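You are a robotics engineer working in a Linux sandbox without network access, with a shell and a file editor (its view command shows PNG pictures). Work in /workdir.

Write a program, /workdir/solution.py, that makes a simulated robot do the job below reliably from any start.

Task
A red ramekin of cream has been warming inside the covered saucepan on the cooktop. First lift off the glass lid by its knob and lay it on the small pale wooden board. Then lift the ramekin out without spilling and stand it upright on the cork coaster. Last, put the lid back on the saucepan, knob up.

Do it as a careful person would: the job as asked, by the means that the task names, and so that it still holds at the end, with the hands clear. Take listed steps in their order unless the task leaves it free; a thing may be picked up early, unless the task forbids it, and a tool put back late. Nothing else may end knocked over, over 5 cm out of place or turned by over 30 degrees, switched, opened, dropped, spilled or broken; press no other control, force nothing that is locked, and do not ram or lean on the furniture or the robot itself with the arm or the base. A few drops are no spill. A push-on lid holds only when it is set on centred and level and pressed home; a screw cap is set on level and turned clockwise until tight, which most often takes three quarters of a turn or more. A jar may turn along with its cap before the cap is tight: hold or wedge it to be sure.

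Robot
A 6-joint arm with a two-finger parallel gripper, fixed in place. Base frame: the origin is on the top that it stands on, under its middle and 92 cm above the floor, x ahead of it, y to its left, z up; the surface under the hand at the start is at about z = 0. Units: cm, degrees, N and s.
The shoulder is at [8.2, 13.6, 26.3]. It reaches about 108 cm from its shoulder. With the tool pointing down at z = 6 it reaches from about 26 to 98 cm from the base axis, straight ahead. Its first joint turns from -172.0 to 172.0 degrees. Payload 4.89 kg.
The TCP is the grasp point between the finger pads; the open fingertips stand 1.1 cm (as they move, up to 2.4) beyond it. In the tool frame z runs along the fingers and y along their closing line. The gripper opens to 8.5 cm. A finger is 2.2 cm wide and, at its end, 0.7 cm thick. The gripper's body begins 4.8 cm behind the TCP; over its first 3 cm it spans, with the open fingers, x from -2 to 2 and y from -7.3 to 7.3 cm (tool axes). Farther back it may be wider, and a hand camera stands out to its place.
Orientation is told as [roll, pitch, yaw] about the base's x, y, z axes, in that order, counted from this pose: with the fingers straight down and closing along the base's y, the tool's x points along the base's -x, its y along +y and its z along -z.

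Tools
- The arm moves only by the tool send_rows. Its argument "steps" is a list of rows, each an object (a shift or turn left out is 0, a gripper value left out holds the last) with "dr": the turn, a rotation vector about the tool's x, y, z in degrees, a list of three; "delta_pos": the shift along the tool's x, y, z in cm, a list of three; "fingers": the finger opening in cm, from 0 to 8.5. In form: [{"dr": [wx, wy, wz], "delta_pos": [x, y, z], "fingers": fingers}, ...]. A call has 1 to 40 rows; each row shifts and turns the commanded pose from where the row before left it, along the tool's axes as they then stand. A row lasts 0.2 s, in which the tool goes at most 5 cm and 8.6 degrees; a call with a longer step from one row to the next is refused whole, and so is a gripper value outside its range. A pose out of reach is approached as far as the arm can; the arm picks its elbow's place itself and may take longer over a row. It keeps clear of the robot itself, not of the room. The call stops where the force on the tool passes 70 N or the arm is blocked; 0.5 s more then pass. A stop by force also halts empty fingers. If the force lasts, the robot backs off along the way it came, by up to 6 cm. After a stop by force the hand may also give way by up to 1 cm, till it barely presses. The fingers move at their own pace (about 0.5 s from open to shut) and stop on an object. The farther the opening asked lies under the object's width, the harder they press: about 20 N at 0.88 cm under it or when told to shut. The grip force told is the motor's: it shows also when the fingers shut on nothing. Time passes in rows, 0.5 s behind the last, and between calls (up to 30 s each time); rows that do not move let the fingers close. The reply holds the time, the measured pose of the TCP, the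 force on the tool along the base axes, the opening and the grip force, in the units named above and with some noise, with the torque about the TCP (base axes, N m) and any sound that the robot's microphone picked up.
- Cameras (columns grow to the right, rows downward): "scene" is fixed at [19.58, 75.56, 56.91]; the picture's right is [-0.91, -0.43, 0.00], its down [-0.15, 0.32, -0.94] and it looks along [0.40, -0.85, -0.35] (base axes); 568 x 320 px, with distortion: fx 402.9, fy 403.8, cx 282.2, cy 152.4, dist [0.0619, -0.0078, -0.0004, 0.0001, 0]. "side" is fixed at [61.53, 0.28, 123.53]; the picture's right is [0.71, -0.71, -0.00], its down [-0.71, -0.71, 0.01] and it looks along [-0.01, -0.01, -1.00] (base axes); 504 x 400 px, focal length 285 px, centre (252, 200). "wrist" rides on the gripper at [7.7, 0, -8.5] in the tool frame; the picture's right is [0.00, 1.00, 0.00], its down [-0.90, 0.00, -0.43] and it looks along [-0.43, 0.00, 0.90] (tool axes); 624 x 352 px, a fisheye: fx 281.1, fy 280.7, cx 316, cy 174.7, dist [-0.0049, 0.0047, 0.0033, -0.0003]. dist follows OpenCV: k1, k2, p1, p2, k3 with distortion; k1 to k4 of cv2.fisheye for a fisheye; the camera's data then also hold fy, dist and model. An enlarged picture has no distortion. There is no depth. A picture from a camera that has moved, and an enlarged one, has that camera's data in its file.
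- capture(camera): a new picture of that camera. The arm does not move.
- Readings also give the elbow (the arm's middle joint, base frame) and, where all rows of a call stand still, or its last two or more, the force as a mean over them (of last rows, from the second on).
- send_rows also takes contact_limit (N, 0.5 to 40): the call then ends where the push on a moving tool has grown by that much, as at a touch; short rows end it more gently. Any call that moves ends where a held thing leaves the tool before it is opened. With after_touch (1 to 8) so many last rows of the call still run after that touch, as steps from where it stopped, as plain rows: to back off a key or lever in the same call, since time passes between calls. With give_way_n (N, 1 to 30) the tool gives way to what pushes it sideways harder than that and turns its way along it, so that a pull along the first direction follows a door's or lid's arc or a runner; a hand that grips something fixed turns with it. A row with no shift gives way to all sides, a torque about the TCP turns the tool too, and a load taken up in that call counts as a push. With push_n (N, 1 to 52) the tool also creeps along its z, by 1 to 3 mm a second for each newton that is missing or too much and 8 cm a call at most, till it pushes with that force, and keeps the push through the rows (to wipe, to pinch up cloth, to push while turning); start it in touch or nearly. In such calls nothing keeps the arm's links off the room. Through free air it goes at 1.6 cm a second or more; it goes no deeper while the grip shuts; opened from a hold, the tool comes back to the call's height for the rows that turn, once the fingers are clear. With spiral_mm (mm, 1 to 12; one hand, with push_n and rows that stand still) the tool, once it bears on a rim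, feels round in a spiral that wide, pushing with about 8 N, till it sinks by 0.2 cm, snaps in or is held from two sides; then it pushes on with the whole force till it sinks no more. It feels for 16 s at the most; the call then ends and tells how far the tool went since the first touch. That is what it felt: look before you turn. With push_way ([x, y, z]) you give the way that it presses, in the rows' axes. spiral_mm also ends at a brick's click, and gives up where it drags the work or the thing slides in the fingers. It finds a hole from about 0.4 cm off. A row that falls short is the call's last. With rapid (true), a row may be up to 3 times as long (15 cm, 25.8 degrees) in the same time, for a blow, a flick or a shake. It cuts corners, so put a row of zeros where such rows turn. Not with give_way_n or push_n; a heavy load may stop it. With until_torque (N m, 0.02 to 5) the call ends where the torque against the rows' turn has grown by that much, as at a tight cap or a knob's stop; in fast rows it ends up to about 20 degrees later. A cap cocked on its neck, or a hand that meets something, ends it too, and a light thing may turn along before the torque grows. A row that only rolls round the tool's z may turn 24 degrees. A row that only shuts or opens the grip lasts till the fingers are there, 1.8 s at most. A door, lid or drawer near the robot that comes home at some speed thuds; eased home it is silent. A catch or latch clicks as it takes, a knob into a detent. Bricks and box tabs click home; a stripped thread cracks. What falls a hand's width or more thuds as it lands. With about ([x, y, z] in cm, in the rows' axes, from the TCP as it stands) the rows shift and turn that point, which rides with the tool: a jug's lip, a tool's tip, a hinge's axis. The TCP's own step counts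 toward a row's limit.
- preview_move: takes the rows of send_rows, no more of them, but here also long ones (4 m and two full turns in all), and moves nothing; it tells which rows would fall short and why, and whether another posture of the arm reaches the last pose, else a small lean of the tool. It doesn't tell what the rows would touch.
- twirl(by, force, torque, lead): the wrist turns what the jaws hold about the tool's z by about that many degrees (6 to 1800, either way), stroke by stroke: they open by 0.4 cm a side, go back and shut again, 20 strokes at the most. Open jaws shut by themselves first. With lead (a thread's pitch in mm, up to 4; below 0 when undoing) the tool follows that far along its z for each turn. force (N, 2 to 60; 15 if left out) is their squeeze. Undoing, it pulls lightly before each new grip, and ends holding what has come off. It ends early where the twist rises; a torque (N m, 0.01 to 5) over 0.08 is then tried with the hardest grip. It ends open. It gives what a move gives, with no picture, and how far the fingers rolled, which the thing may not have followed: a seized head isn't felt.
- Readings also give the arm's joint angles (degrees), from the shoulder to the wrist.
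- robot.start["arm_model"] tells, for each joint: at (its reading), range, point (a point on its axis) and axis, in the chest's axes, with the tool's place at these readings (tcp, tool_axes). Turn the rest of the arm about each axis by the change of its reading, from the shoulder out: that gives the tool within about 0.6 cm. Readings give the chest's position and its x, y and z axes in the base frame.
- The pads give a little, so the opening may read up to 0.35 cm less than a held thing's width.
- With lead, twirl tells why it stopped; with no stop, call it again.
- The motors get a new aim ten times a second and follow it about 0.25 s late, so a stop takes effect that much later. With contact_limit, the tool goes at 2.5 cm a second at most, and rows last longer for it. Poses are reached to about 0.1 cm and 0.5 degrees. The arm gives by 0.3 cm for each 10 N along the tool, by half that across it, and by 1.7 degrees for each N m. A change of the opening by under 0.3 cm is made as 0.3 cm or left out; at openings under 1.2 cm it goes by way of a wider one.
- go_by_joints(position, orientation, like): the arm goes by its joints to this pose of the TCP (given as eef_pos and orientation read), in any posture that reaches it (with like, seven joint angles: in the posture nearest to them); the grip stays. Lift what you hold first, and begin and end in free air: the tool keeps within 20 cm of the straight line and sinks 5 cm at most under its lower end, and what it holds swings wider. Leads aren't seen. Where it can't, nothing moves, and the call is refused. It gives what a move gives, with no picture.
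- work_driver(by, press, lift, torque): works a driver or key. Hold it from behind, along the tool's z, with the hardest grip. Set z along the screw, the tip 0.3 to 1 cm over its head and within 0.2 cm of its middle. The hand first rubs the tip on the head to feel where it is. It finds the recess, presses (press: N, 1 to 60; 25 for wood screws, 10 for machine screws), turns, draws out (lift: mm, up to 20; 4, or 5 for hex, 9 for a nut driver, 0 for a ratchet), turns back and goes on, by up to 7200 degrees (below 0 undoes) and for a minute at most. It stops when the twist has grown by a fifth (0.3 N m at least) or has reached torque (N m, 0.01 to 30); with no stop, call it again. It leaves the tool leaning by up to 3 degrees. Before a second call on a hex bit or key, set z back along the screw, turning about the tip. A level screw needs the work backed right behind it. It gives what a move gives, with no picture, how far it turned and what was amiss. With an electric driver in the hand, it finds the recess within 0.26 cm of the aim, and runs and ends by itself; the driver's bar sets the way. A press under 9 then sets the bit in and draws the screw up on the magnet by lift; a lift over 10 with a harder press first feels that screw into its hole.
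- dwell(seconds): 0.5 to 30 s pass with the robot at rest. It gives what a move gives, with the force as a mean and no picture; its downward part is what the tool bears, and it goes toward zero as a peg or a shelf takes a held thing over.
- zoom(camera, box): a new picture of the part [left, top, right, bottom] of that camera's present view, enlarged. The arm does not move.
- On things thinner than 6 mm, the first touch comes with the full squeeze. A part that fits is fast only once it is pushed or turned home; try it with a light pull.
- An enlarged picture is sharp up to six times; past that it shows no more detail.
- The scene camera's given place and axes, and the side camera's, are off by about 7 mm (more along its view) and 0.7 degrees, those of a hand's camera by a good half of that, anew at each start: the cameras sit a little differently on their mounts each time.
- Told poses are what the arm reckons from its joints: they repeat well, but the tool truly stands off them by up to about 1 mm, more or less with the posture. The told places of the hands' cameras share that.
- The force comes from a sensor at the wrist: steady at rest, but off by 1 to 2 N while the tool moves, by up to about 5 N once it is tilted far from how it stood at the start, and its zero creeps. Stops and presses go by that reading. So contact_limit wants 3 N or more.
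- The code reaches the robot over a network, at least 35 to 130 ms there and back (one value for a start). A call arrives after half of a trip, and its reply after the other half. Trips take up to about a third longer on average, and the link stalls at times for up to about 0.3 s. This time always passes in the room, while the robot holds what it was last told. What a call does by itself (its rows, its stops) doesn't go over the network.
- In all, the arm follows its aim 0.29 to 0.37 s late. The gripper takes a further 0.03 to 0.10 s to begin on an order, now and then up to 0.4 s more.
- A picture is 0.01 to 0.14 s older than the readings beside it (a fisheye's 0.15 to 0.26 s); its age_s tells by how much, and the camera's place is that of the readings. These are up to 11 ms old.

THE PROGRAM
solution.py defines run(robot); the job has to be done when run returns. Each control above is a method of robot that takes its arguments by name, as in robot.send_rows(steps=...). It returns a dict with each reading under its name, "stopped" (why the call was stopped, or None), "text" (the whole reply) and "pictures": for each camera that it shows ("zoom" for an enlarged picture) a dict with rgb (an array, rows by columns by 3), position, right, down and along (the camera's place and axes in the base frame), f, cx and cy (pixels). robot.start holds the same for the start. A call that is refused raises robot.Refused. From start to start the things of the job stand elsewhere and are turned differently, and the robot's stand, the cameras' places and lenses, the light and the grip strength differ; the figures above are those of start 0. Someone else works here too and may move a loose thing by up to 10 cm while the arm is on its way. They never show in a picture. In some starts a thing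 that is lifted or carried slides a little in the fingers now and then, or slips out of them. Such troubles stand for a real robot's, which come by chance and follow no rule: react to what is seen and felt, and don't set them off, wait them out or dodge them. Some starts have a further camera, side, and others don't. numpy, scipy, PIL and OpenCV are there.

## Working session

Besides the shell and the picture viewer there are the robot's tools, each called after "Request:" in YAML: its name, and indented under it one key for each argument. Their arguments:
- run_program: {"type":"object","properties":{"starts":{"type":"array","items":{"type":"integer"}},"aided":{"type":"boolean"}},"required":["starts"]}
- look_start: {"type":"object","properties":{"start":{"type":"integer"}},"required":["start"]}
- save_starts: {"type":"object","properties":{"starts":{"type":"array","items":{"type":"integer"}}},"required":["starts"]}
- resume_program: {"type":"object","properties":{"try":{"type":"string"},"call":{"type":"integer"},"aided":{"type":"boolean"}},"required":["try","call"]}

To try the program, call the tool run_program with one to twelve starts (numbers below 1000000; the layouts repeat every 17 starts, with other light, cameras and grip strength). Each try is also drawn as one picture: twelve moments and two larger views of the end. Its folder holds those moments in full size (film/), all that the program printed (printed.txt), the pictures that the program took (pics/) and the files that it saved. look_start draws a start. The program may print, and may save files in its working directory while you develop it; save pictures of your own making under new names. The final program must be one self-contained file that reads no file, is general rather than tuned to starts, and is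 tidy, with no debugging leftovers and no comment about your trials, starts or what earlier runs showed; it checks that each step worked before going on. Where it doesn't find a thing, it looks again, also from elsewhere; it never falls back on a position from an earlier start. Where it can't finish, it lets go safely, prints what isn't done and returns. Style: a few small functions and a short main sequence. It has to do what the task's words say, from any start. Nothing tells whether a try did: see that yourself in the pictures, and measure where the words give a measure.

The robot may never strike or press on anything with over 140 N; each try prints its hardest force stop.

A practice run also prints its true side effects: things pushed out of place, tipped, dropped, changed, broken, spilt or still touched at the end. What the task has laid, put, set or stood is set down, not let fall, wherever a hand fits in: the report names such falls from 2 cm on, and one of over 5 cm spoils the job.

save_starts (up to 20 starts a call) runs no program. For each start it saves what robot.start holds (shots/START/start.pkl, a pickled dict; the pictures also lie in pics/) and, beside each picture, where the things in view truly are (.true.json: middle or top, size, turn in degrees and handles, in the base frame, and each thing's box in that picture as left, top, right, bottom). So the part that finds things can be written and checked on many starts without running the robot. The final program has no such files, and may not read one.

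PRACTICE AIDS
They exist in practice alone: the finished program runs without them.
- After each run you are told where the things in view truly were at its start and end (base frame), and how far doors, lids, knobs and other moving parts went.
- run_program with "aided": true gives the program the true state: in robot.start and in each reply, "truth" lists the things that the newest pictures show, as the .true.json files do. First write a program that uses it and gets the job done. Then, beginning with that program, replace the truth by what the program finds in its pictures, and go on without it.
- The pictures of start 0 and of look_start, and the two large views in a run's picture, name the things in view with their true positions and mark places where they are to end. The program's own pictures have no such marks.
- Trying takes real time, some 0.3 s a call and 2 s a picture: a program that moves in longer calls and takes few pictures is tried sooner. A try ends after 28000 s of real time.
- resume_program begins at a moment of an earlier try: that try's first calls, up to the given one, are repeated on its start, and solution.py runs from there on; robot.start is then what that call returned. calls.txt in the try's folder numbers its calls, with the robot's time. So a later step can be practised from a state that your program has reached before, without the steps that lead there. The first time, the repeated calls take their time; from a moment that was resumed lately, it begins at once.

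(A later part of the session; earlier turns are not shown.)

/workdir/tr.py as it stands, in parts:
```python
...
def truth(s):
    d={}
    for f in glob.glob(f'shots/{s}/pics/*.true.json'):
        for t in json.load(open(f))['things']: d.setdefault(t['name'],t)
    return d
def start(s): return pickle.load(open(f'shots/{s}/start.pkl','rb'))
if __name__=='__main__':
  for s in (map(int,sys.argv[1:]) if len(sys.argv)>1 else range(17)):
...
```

View /workdir/m_scene0.png

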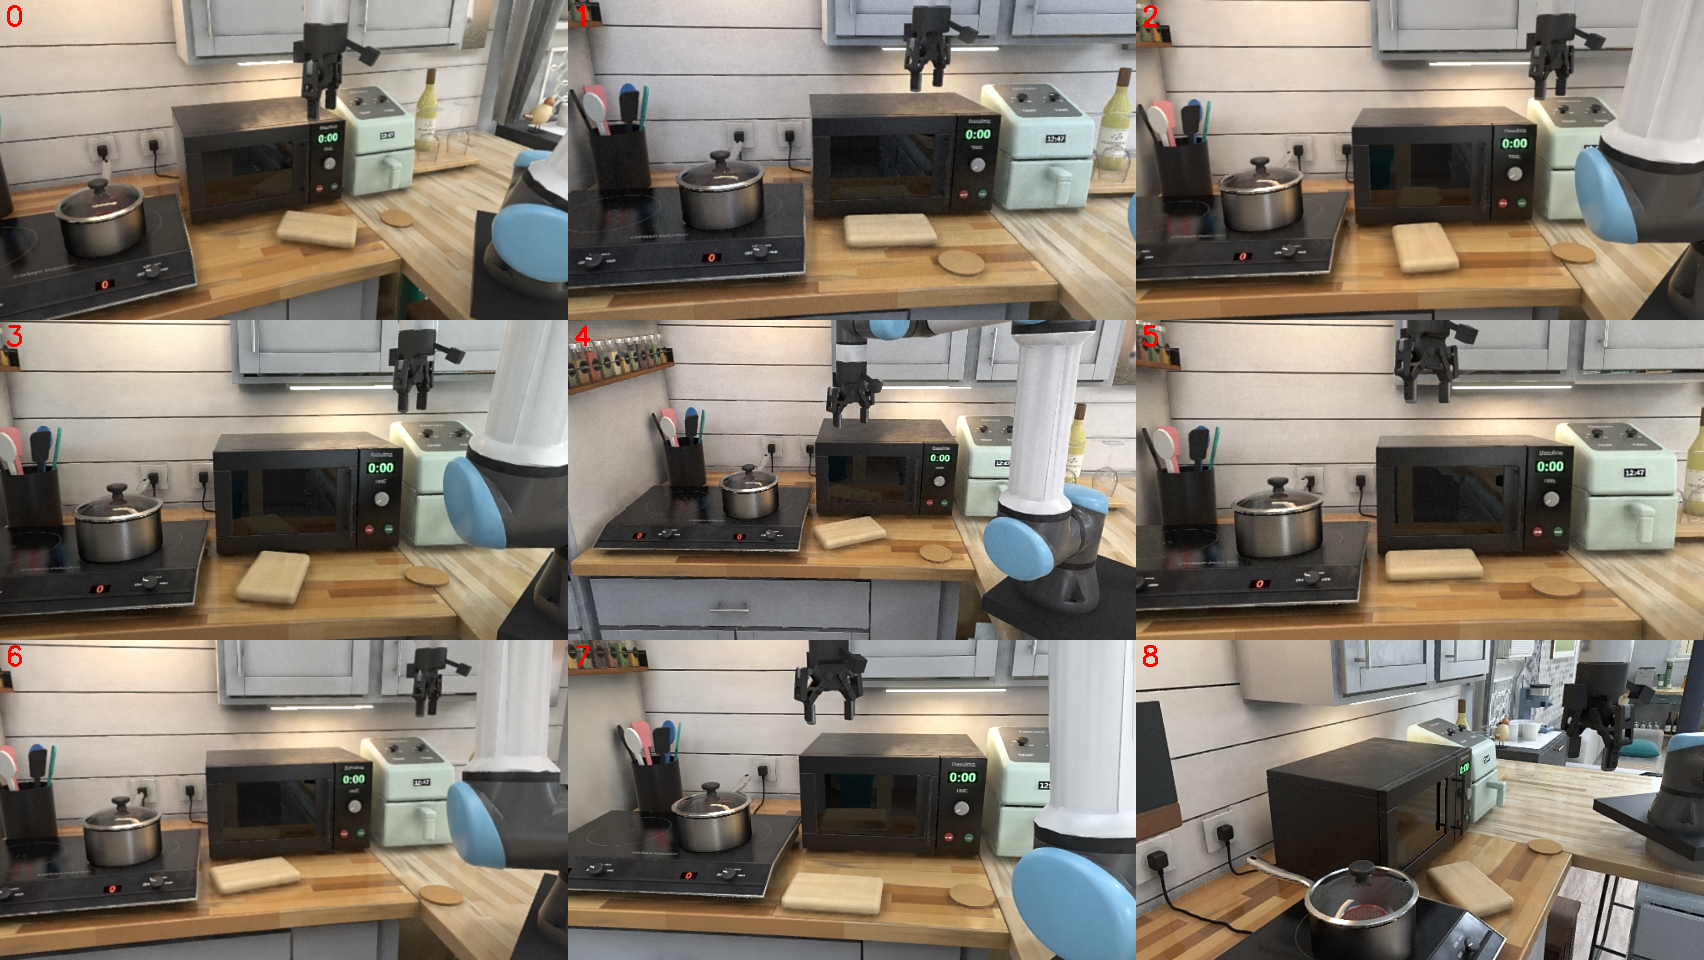

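View /workdir/m_scene1.png

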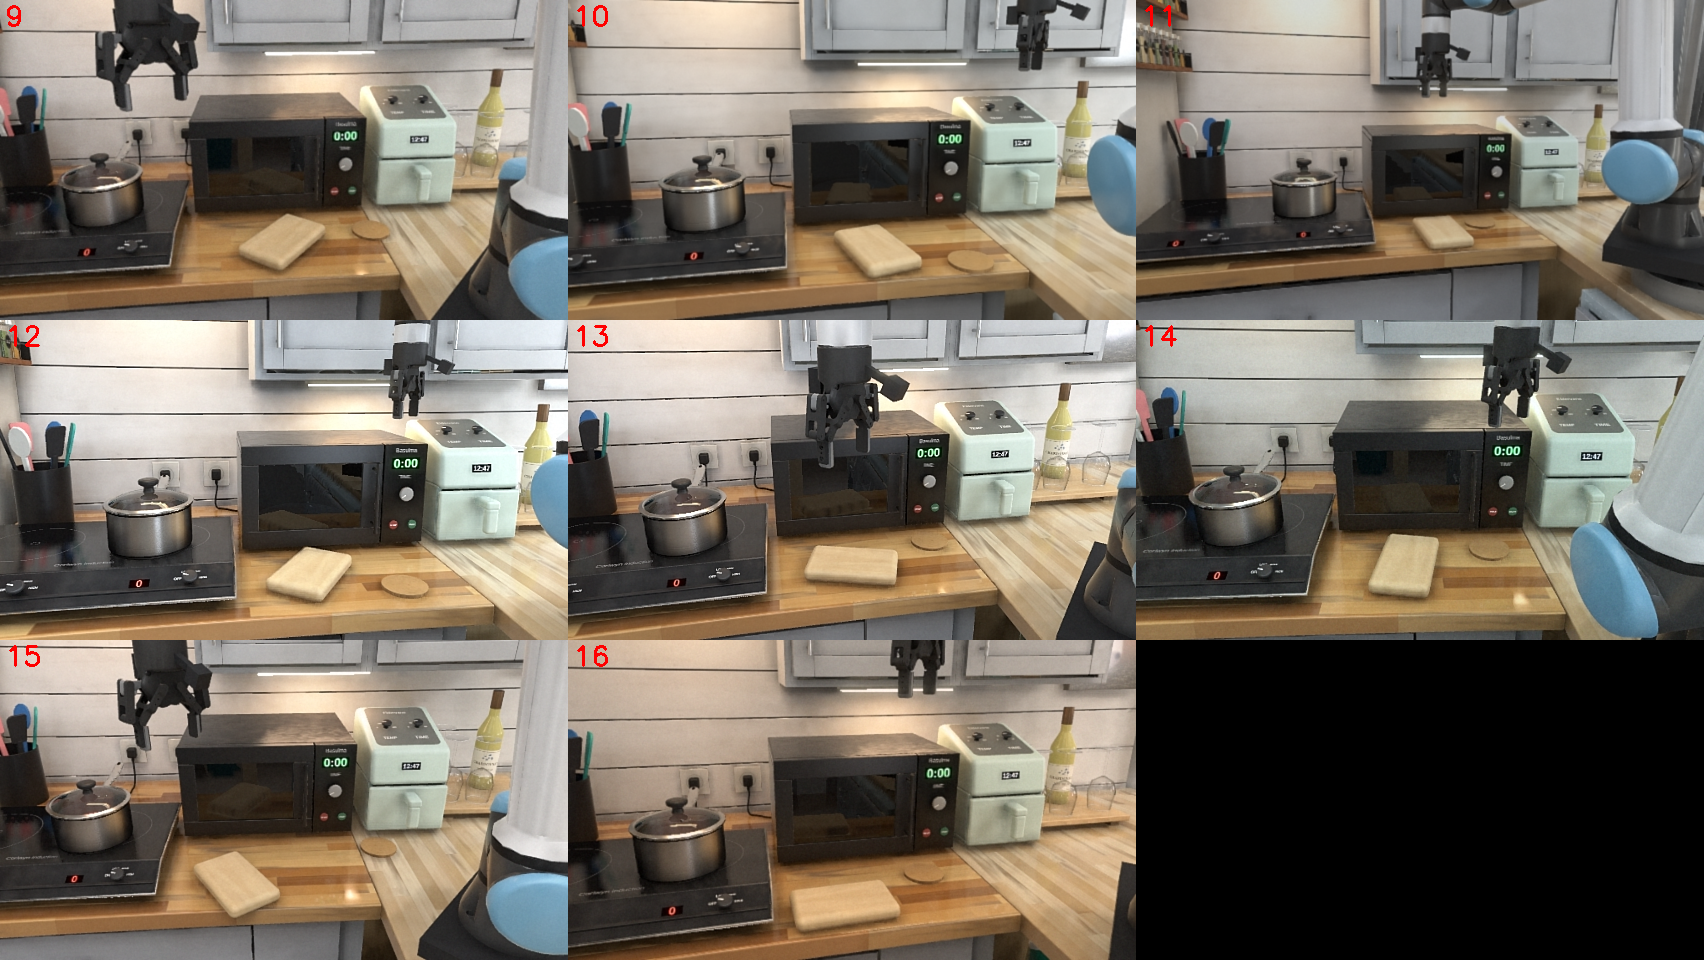

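View /workdir/m_wrist0.png

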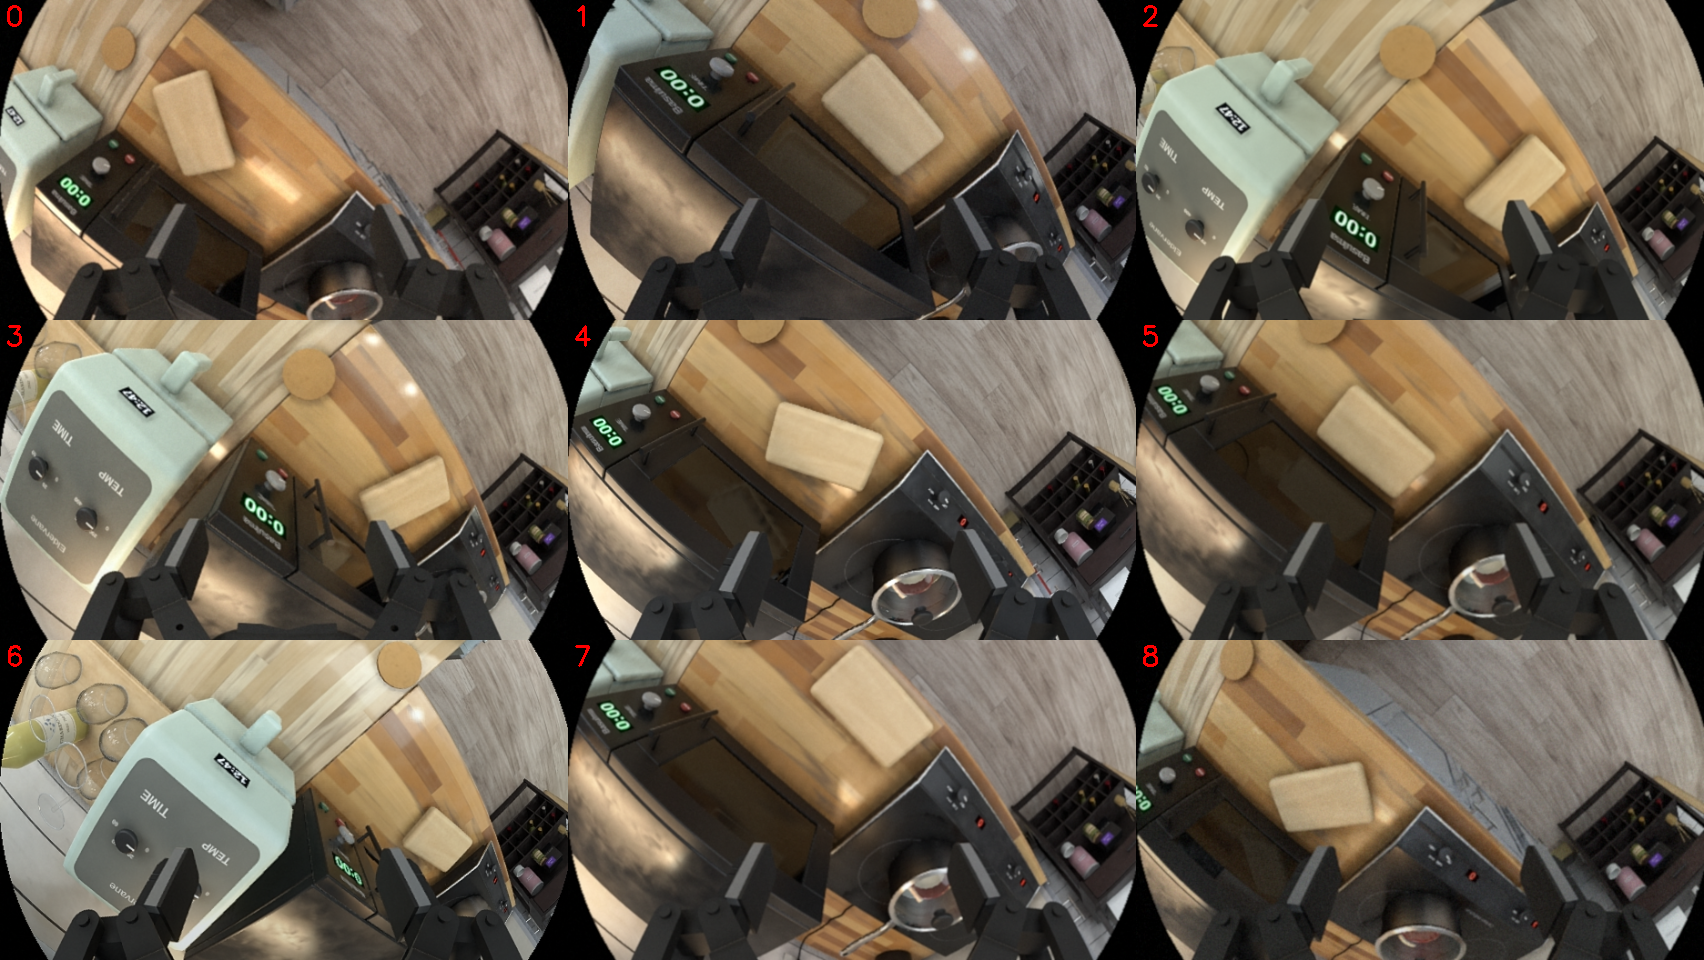

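View /workdir/m_side0.png

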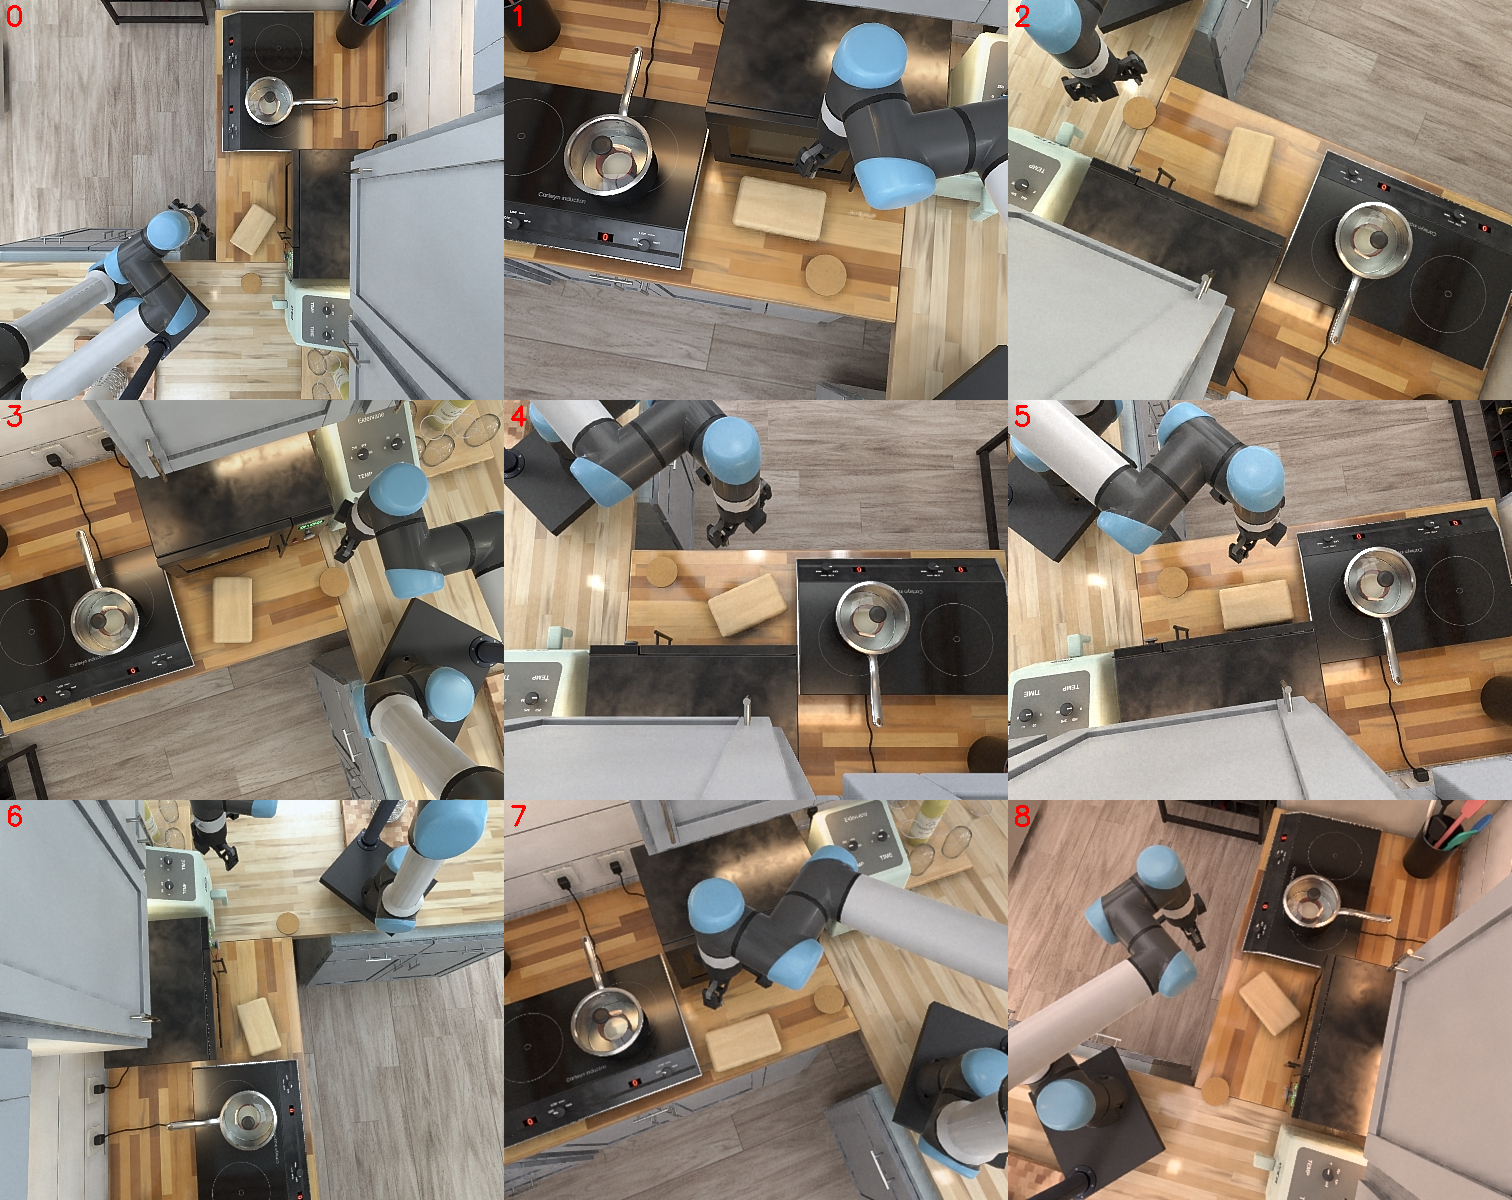

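```bash
cd /workdir; cat > devlib.py <<'E'
import numpy as np, cv2, pickle
from scipy.spatial.transform import Rotation as Rot
R0=np.diag([-1.,1,-1])
def rot(v): return Rot.from_rotvec(v,degrees=True).as_matrix()
def pose_of(r): return np.array(r['eef_pos'],float), Rot.from_euler('xyz',r['orientation'],degrees=True).as_matrix()@R0
def down(yaw,lean=0,head=0):
    h=np.radians(head)
    return rot(lean*np.array([np.sin(h),-np.cos(h),0]))@rot([0,0,yaw])@R0
class Arm:
    def __init__(s,robot):
        s.robot=robot; s.r=robot.start; s.log=[]; s.truth={}; s.take(robot.start)
    def take(s,r):
        if 'eef_pos' in r: s.r=r; s.p,s.R=pose_of(r)
        for t in r.get('truth',[]) or []: s.truth[t['name']]=t
        return r
    def move(s,p,R=None,step=4.,turn=8.,fingers=None,**kw):
        R=s.R if R is None else R; p=np.array(p,float)
        w=Rot.from_matrix(s.R.T@R).as_rotvec(degrees=True)
        n=int(max(1,np.ceil(np.linalg.norm(p-s.p)/step),np.ceil(np.linalg.norm(w)/turn)))
        d=(p-s.p)/n; Rc=s.R; rows=[]
        for i in range(n):
            rows.append({'delta_pos':(Rc.T@d).tolist(),'dr':(w/n).tolist()}); Rc=Rc@rot(w/n)
            if fingers is not None: rows[-1]['fingers']=fingers
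        for i in range(0,n,40):
            r=s.take(s.robot.send_rows(steps=rows[i:i+40],**kw))
            if r['stopped']: break
        print('move',p.round(2),'->',s.p,r['orientation'],'F',r['ft_force'],r['wrist_torque'],'w',r['gripper_width'],r['grasp_force'],r['stopped'],list(r.get('pictures',{})),r['joint angles'])
        return r
    def grip(s,w):
        r=s.take(s.robot.send_rows(steps=[{'fingers':w}])); print(r['text']); return r
    def cap(s,c='wrist',tag=''):
        r=s.take(s.robot.capture(camera=c)); s.log.append((tag,r['pictures'][c],s.p,s.R,dict(s.truth))); return r['pictures'][c]
    def zoom(s,c,box,tag=''):
        r=s.take(s.robot.zoom(camera=c,box=box)); s.log.append((tag,r['pictures']['zoom'],s.p,s.R,dict(s.truth))); return r['pictures']['zoom']
    def save(s): pickle.dump(s.log,open('log.pkl','wb'))
E
cat devlib.py > solution.py; cat >> solution.py <<'E'
def run(robot):
    a=Arm(robot)
    print(robot.start['truth'])
    k=np.array(a.truth['saucepan lid']['handles'][0]); b=np.array(a.truth['wooden trivet']['centre']); c=np.array(a.truth['cork coaster']['centre'])
    r=a.move([k[0]-12,k[1],32],down(0)); print(r['text'], r.keys())
    a.cap(); z=a.zoom('wrist',[216,100,416,300]); print({k:(v if k!='rgb' else v.shape) for k,v in z.items()})
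    a.move([k[0],k[1],26],down(0)); a.cap()
    a.zoom('scene',[40,130,160,270])
    a.move([k[0],k[1],20.3],down(0),step=1,contact_limit=5)
    a.cap()
    a.zoom('scene',[60,150,140,230])
    a.grip(0)
    a.cap()
    a.zoom('scene',[60,150,140,230])
    a.move([k[0],k[1],25],step=1); print(robot.dwell(seconds=0.5)['text'])
    a.cap()
    a.zoom('scene',[40,130,160,270])
    a.move([b[0],b[1],25]); a.cap()
    a.move([b[0],b[1],11])
    r=a.move([b[0],b[1],5],step=0.5,contact_limit=5); print(r['text'])
    a.cap(); a.zoom('scene',[260,170,380,270])
    a.grip(8.5)
    a.move([b[0],b[1],25]); a.cap()
    a.move([k[0]-6,k[1],27],down(0)); a.cap(); a.zoom('wrist',[216,80,416,280])
    a.move([k[0],k[1],22],down(0)); a.cap(); a.zoom('wrist',[216,80,416,280])
    a.move([k[0],k[1],14],down(0),step=1,contact_limit=5); a.cap()
    a.zoom('scene',[40,130,160,270])
    print(a.truth)
    a.save()
E
```

```text
(no output)
```

Request:
run_program:
  starts: [0]
  aided: true

```text
start 0: the program ran to its end; ended at 31 s after 34 calls; force stops 0; side effects: none; picture: runs/002_start0/film.png
truly, at the start (base frame, cm): saucepan lid middle [91.0, 20.8, 17.7], turned -45.0 degrees; wooden trivet middle [51.3, -10.7, 1.5], turned -168.0 degrees; ramekin middle [91.0, 20.8, 8.8], turned -45.0 degrees; cork coaster middle [33.8, -26.9, 0.4], turned 179.0 degrees; saucepan middle [96.9, 14.9, 11.1], turned -45.0 degrees; microwave door middle [70.9, -11.4, 13.7], turned to 0.0 degrees (shut 0.0, open 95.0); microwave time dial middle [53.7, -25.6, 14.0], turned to 0.0 degrees (shut 0.0, open 240.0)
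truly, at the end (base frame, cm): saucepan lid middle [51.3, -10.7, 5.9], turned -45.0 degrees; wooden trivet middle [51.3, -10.7, 1.5], turned -168.0 degrees; ramekin middle [91.0, 20.8, 8.8], turned -45.0 degrees; cork coaster middle [33.8, -26.9, 0.4], turned 179.0 degrees; saucepan middle [96.9, 14.9, 11.1], turned -45.0 degrees; cooktop middle [98.8, 28.5, 3.1], turned -135.0 degrees; right cooktop dial middle [73.7, 25.3, 5.5], turned to 0.0 degrees (shut 0.0, open 150.0); left cooktop dial middle [94.2, 45.8, 5.5], turned to 0.0 degrees (shut 0.0, open 150.0); towel drawer middle [93.0, 22.3, -17.1], slid to 0.0 (shut 0.0, open 41.0); cooktop cord middle [117.5, -2.6, 1.3]; microwave door middle [70.9, -11.4, 13.7], turned to 0.0 degrees (shut 0.0, open 95.0); silicone spatula middle [135.3, 18.6, 14.9], turned 94.0 degrees
truly, parts that move: microwave door turns from 0 (shut) to 95 (open) degrees: 0 at the start, 0 to 0 on the way, 0 at the end; microwave time dial turns from 0 (shut) to 240 (open) degrees: 0 at the start, 0 to 0 on the way, 0 at the end; right cooktop dial turns from 0 (shut) to 150 (open) degrees: 0 at the start, 0 to 0 on the way, 0 at the end; left cooktop dial turns from 0 (shut) to 150 (open) degrees: 0 at the start, 0 to 0 on the way, 0 at the end; towel drawer slides from 0 (shut) to 410 (open) mm: 0 at the start, 0 to 0 on the way, 0 at the end; microwave stop button slides from 0 (shut) to 3 (open) mm: -0 at the start, -0 to -0 on the way, -0 at the end; microwave start button slides from 0 (shut) to 3 (open) mm: -0 at the start, -0 to -0 on the way, -0 at the end; air fryer temperature dial turns from 0 (shut) to 180 (open) degrees: 0 at the start, 0 to 0 on the way, 0 at the end
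name': 'right cooktop dial', 'centre': [73.7, 25.3, 5.5], 'handles': [[73.6, 25.4, 5.7]], 'moves': 'turns', 'axis': [0.3, -0.3, -0.9], 'pivot': [74.0, 25.0, 4.5], 'now': 0.0, 'shut_open': [0.0, 150.0]}, 'cooktop': {'name': 'cooktop', 'centre': [98.8, 28.5, 3.1], 'size': [56.0, 37.5, 6.2], 'yaw': -135.0, 'tilt': 0, 'foot_top_z': [0.0, 6.2]}, 'left cooktop dial': {'name': 'left cooktop dial', 'centre': [94.2, 45.8, 5.5], 'handles': [[94.1, 45.9, 5.7]], 'moves': 'turns', 'axis': [0.3, -0.3, -0.9], 'pivot': [94.5, 45.5, 4.5], 'now': 0.0, 'shut_open': [0.0, 150.0]}, 'cooktop cord': {'name': 'cooktop cord', 'centre': [117.5, -2.6, 1.3], 'corners': [[127.6, -11.6, 8.0], [104.1, 9.1, 2.5], [104.1, 9.1, 2.5], [127.6, -11.6, 8.0]], 'top_z': 8.0}, 'towel drawer': {'name': 'towel drawer', 'centre': [93.0, 22.3, -17.1], 'handles': [[77.2, 38.1, -15.0]], 'moves': 'slides', 'axis': [-0.71, 0.71, 0.0], 'now': 0.0, 'shut_open': [0.0, 41.0]}, 'silicone spatula': {'name': 'silicone spatula', 'centre': [135.3, 18.6, 14.9], 'size': [5.2, 28.0, 0.9], 'yaw': 94.0, 'tilt': 77, 'foot_top_z': [1.2, 28.7]}, 'microwave stop button': {'name': 'microwave stop button', 'centre': [56.1, -24.5, 6.0], 'handles': [[56.0, -24.4, 6.0]], 'moves': 'slides', 'axis': [0.71, -0.71, 0.0], 'now': -0.0, 'shut_open': [0.0, 0.3]}, 'microwave start button': {'name': 'microwave start button', 'centre': [52.7, -27.9, 6.0], 'handles': [[52.6, -27.8, 6.0]], 'moves': 'slides', 'axis': [0.71, -0.71, 0.0], 'now': -0.0, 'shut_open': [0.0, 0.3]}, 'microwave': {'name': 'microwave', 'centre': [78.4, -26.1, 13.0], 'size': [45.0, 33.2, 26.0], 'yaw': -135.0, 'tilt': 0, 'foot_top_z': [0.0, 26.0]}, 'air fryer temperature dial': {'name': 'air fryer temperature dial', 'centre': [51.6, -45.5, 27.9], 'handles': [[51.5, -45.4, 28.2]], 'moves':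 'turns', 'axis': [0.21, -0.21, -0.96], 'pivot': [51.8, -45.7, 26.8], 'now': 0.0, 'shut_open': [0.0, 180.0]}, 'air fryer basket': {'name': 'air fryer basket', 'centre': [44.8, -44.7, 6.7], 'handles': [[37.2, -37.2, 8.0]], 'moves': 'slides', 'axis': [-0.71, 0.71, 0.0], 'now': 0.0, 'shut_open': [0.0, 19.0]}, 'air fryer': {'name': 'air fryer', 'centre': [49.5, -49.5, 14.9], 'size': [21.0, 25.0, 29.8], 'yaw': -135.0, 'tilt': 0, 'foot_top_z': [0.0, 29.8]}, 'air fryer time dial': {'name': 'air fryer time dial', 'centre': [45.5, -51.6, 27.9], 'handles': [[45.5, -51.5, 28.2]], 'moves': 'turns', 'axis': [0.21, -0.21, -0.96], 'pivot': [45.8, -51.8, 26.8], 'now': 0.0, 'shut_open': [0.0, 180.0]}}
```

```bash
cd /workdir/runs/002_start0; ls . pics film; cut -c1-330 printed.txt | head -120; cat calls.txt | cut -c1-150 | head -40
```

```text
.:
calls.txt
film
film.png
log.pkl
pics
printed.txt
solution.py

film:
00_0s.png
01_7s.png
02_7s.png
03_13s.png
04_13s.png
05_19s.png
06_19s.png
07_26s.png
08_26s.png
09_31s.png
10_31s.png
11_31s.png

pics:
000_scene.json
000_scene.png
000_side.json
000_side.png
000_wrist.json
000_wrist.png
002_wrist.json
002_wrist.png
003_zoom.json
003_zoom.png
005_wrist.json
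005_wrist.png
006_zoom.json
006_zoom.png
009_wrist.json
009_wrist.png
010_zoom.json
010_zoom.png
012_wrist.json
012_wrist.png
013_zoom.json
013_zoom.png
016_wrist.json
016_wrist.png
017_zoom.json
017_zoom.png
020_wrist.json
020_wrist.png
024_wrist.json
024_wrist.png
025_zoom.json
025_zoom.png
028_wrist.json
028_wrist.png
031_wrist.json
031_wrist.png
032_zoom.json
032_zoom.png
034_wrist.json
034_wrist.png
035_zoom.json
035_zoom.png
038_wrist.json
038_wrist.png
039_zoom.json
039_zoom.png
[{'name': 'saucepan lid', 'centre': [91.0, 20.8, 17.7], 'size': [18.0, 18.0, 5.8], 'yaw': -45.0, 'tilt': 0, 'foot_top_z': [14.8, 20.7], 'handles': [[91.0, 20.8, 20.1]]}, {'name': 'wooden trivet', 'centre': [51.3, -10.7, 1.5], 'size': [20.0, 12.0, 3.0], 'yaw': -168.0, 'tilt': 0, 'foot_top_z': [0.0, 3.0]}, {'name': 'ramekin', 'cen
move [79.  20.8 32. ] -> [79.02 20.76 32.  ] [-0.1, 0.2, 0.1] F [-0.5, -0.1, -0.3] [0.0, -0.08, -0.02] w 8.51 0.1 None [] [5.7, 37.3, 0.0, 58.3, 95.4, 90.1, 5.7]
time_s: 2.7
eef_pos: [79.02, 20.76, 32.0]
orientation: [-0.1, 0.2, 0.1]
ft_force: [-0.5, -0.1, -0.3]
wrist_torque: [0.0, -0.08, -0.02]
gripper_width: 8.51
grasp_force: 0.1
joint angles: [5.7, 37.3, 0.0, 58.3, 95.4, 90.1, 5.7]
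elbow: [31.58, 3.29, 60.1]
joints allow a turn about the tool's z of: [170.0, -180.0]
chest position: [-0.0, -0.01, 26.31]
chest axes: [[1.0, 0.0, 0.0], [0.0, 1.0, 0.0], [0.0, 0.0, 1.0]] dict_keys(['stopped', 'text', 'time_s', 'eef_pos', 'orientation', 'ft_force', 'wrist_torque', 'gripper_width', 'grasp_force', 'joint angles', 'elbow', "joints allow a turn about the tool's z of", 'chest position', 'chest axes', 'truth', 'pictures'])
{'position': array([71.39, 20.68, 40.39]), 'right': array([ 2.e-04,  1.e+00, -1.e-04]), 'down': array([ 9.036e-01, -2.000e-04,  4.284e-01]), 'along': array([ 4.284e-01, -1.000e-04, -9.036e-01]), 'f': 779.1, 'cx': 311.8, 'cy': 227.2, 'age_s': 0.173, 'rgb': (624, 624, 3)}
move [91.  20.8 26. ] -> [91.04 20.72 26.1 ] [0.0, 0.0, 0.1] F [-0.2, -0.6, 0.3] [0.08, -0.03, 0.0] w 8.51 0.1 None [] [4.9, 62.0, 0.0, 22.0, 84.0, 90.0, 4.8]
move [91.  20.8 20.3] -> [90.96 20.79 20.28] [0.2, -0.2, -0.4] F [0.1, -0.1, 0.4] [0.02, 0.02, 0.0] w 8.51 0.0 None [] [4.9, 61.1, 0.0, 32.5, 93.8, 89.9, 5.3]
time_s: 9.5
eef_pos: [90.91, 20.82, 20.38]
orientation: [0.0, -0.2, -0.4]
ft_force: [0.4, -1.3, 2.7]
mean force: [0.38, -0.95, 1.95]
wrist_torque: [-0.1, -0.02, 0.01]
gripper_width: 4.03
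grasp_force: 20.0
joint angles: [5.0, 61.0, 0.0, 32.5, 93.7, 90.0, 5.3]
elbow: [42.99, 3.9, 46.91]
joints allow a turn about the tool's z of: [170.0, -180.0]
chest position: [-0.0, -0.01, 26.31]
chest axes: [[1.0, 0.0, 0.0001], [0.0, 1.0, 0.0], [-0.0001, 0.0, 1.0]]
move [91.  20.8 25. ] -> [91.01 20.81 24.84] [0.0, -0.2, -0.4] F [0.0, 0.0, -3.4] [0.0, 0.01, -0.01] w 4.03 19.7 None [] [5.0, 61.3, 0.0, 25.4, 86.9, 90.0, 5.3]
time_s: 12.4
eef_pos: [91.01, 20.81, 24.83]
orientation: [0.0, -0.2, -0.4]
ft_force: [0.3, -0.2, -3.4]
mean force: [0.13, -0.16, -3.4]
wrist_torque: [0.03, 0.05, -0.01]
gripper_width: 4.03
grasp_force: 19.9
joint angles: [5.0, 61.3, 0.0, 25.4, 86.9, 90.0, 5.3]
elbow: [43.1, 3.9, 46.71]
chest position: [-0.0, -0.01, 26.31]
chest axes: [[1.0, 0.0, -0.0001], [0.0, 1.0, 0.0], [0.0001, 0.0, 1.0]]
move [ 51.3 -10.7  25. ] -> [ 51.31 -10.78  24.92] [0.0, -0.3, -0.4] F [0.7, 0.3, -2.6] [-0.03, 0.12, -0.02] w 4.03 19.5 None [] [-30.2, 0.8, 0.0, 119.3, 120.4, 89.8, -29.8]
move [ 51.3 -10.7  11. ] -> [ 51.36 -10.72  10.99] [0.0, -0.3, -0.4] F [0.3, -0.1, -2.7] [0.01, 0.05, 0.0] w 4.03 19.9 None [] [-30.1, 16.1, 0.0, 128.5, 144.9, 89.8, -29.7]
move [ 51.3 -10.7   5. ] -> [ 51.26 -10.67   8.57] [0.0, -0.2, -0.4] F [0.3, -0.5, -2.5] [0.05, 0.06, -0.02] w 4.03 19.7 stopped in row 7: the force on the tool changed by as much as was asked; the commanded pose now lies on the row's line, as far along as the tool got [] [-30.1, 19.6, 0.0, 129.4, 149.2, 89.9, -29.7]
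time_s: 19.4
eef_pos: [51.26, -10.67, 8.57]
orientation: [0.0, -0.2, -0.4]
ft_force: [0.3, -0.5, -2.5]
wrist_torque: [0.05, 0.06, -0.02]
gripper_width: 4.03
grasp_force: 19.7
joint angles: [-30.1, 19.6, 0.0, 129.4, 149.2, 89.9, -29.7]
elbow: [18.72, -6.49, 66.3]
joints allow a turn about the tool's z of: [200.0, -140.0]
chest position: [-0.0, -0.01, 26.31]
chest axes: [[1.0, 0.0, 0.0], [0.0, 1.0, 0.0], [0.0, 0.0, 1.0]]
stopped in row 7: the force on the tool changed by as much as was asked; the commanded pose now lies on the row's line, as far along as the tool got
time_s: 20.8
eef_pos: [51.29, -10.69, 8.58]
orientation: [0.0, -0.3, -0.4]
ft_force: [0.1, -0.5, 0.3]
mean force: [0.15, -0.34, -0.32]
wrist_torque: [0.06, 0.03, -0.01]
gripper_width: 8.51
grasp_force: 0.1
joint angles: [-30.1, 19.6, 0.0, 129.4, 149.2, 89.9, -29.7]
elbow: [18.72, -6.49, 66.3]
joints allow a turn about the tool's z of: [200.0, -140.0]
chest position: [-0.0, -0.01, 26.31]
chest axes: [[1.0, 0.0, 0.0], [0.0, 1.0, 0.0], [0.0, 0.0, 1.0]]
move [ 51.3 -10.7  25. ] -> [ 51.29 -10.72  25.03] [0.0, -0.3, -0.4] F [0.3, 0.2, -0.6] [-0.02, 0.06, -0.02] w 8.51 0.0 None [] [-30.1, 0.7, 0.0, 119.4, 120.4, 89.9, -29.8]
move [85.  20.8 27. ] -> [84.98 20.87 26.99] [0.1, 0.3, 0.1] F [0.0, -0.3, -0.1] [0.04, -0.01, 0.0] w 8.51 0.1 None [] [5.3, 48.1, 0.0, 47.0, 94.8, 89.9, 5.3]
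move [91.  20.8 22. ] -> [91.05 20.74 21.91] [-0.1, -0.3, 0.1] F [-0.1, -0.1, 0.0] [0.0, -0.01, -0.02] w 8.51 0.1 None [] [5.0, 61.1, 0.0, 30.0, 91.4, 90.2, 4.9]
move [91.  20.8 14. ] -> [90.94 20.86 14.05] [0.1, 0.2, 0.1] F [0.2, -0.5, 0.4] [0.06, 0.04, 0.0] w 8.51 0.1 None [] [5.0, 63.2, 0.0, 37.2, 100.3, 89.9, 4.9]
{'saucepan lid': {'name': 'saucepan lid', 'centre': [51.3, -10.7, 5.9], 'size': [18.0, 18.0, 5.8], 'yaw': -45.0, 'tilt': 0, 'foot_top_z': [3.0, 8.8], 'handles': [[51.3, -10.7, 8.2]]}, 'wooden trivet': {'name': 'wooden trivet', 'centre': [51.3, -10.7, 1.5], 'size': [20.0, 12.0, 3.0], 'yaw': -168.0, 'tilt': 0, 'foot_top_z': [0.0, 
1 2.7 s send_rows
2 2.8 s capture
3 2.8 s zoom
4 4.3 s send_rows
5 4.4 s capture
6 4.5 s zoom
7 7.5 s send_rows
8 7.6 s capture
9 7.6 s zoom
10 9.5 s send_rows
11 9.6 s capture
12 9.7 s zoom
13 11.3 s send_rows
14 12.4 s dwell
15 12.5 s capture
16 12.6 s zoom
17 15.8 s send_rows
18 15.9 s capture
19 17.4 s send_rows
20 19.4 s send_rows
21 19.4 s capture
22 19.5 s zoom
23 20.8 s send_rows
24 22.5 s send_rows
25 22.5 s capture
26 25.8 s send_rows
27 25.8 s capture
28 25.9 s zoom
29 27.0 s send_rows
30 27.1 s capture
31 27.1 s zoom
32 31.0 s send_rows
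33 31.1 s capture
34 31.2 s zoom
```

View /workdir/runs/002_start0/film.png

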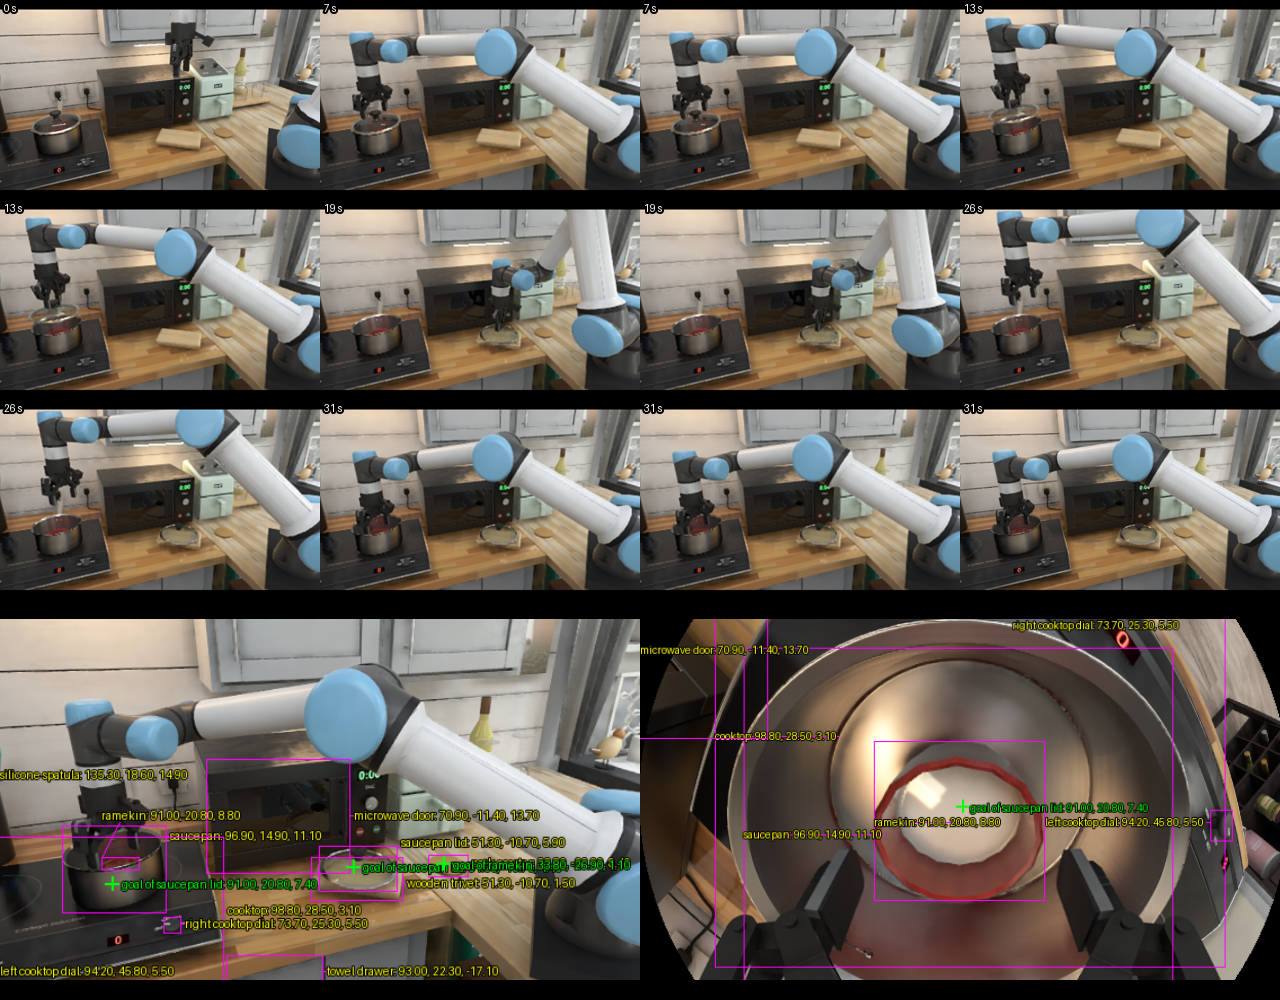

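```bash
cd /workdir; cat > mont.py <<'E'
import sys,cv2,numpy as np,os
def mont(ims,out,cols=3,w=624,labels=None):
    t=[]
    for i,im in enumerate(ims):
        if isinstance(im,str):
            lab=os.path.basename(im); im=cv2.imread(im)
        else: lab=labels[i] if labels else str(i)
        im=cv2.resize(im,(w,int(im.shape[0]*w/im.shape[1])),interpolation=cv2.INTER_AREA if im.shape[1]>w else cv2.INTER_CUBIC).copy()
        cv2.putText(im,lab,(4,16),0,0.5,(0,255,255),1); t.append(im)
    rows=[]
    for i in range(0,len(t),cols):
        r=t[i:i+cols]; h=max(x.shape[0] for x in r)
        r=[np.pad(x,((0,h-x.shape[0]),(0,0),(0,0))) for x in r]
        rows.append(np.pad(np.hstack(r),((0,0),(0,w*(cols-len(r))),(0,0))))
    cv2.imwrite(out,np.vstack(rows))
if __name__=='__main__':
    mont(sys.argv[4:],sys.argv[1],int(sys.argv[2]),int(sys.argv[3]))
E
P=runs/002_start0/pics; python3 mont.py a.png 3 624 $P/0{02,05,09,12,16,20,24,28,31,34,38}_wrist.png; python3 mont.py b.png 4 440 $P/*_zoom.png
```

```text
(no output)
```

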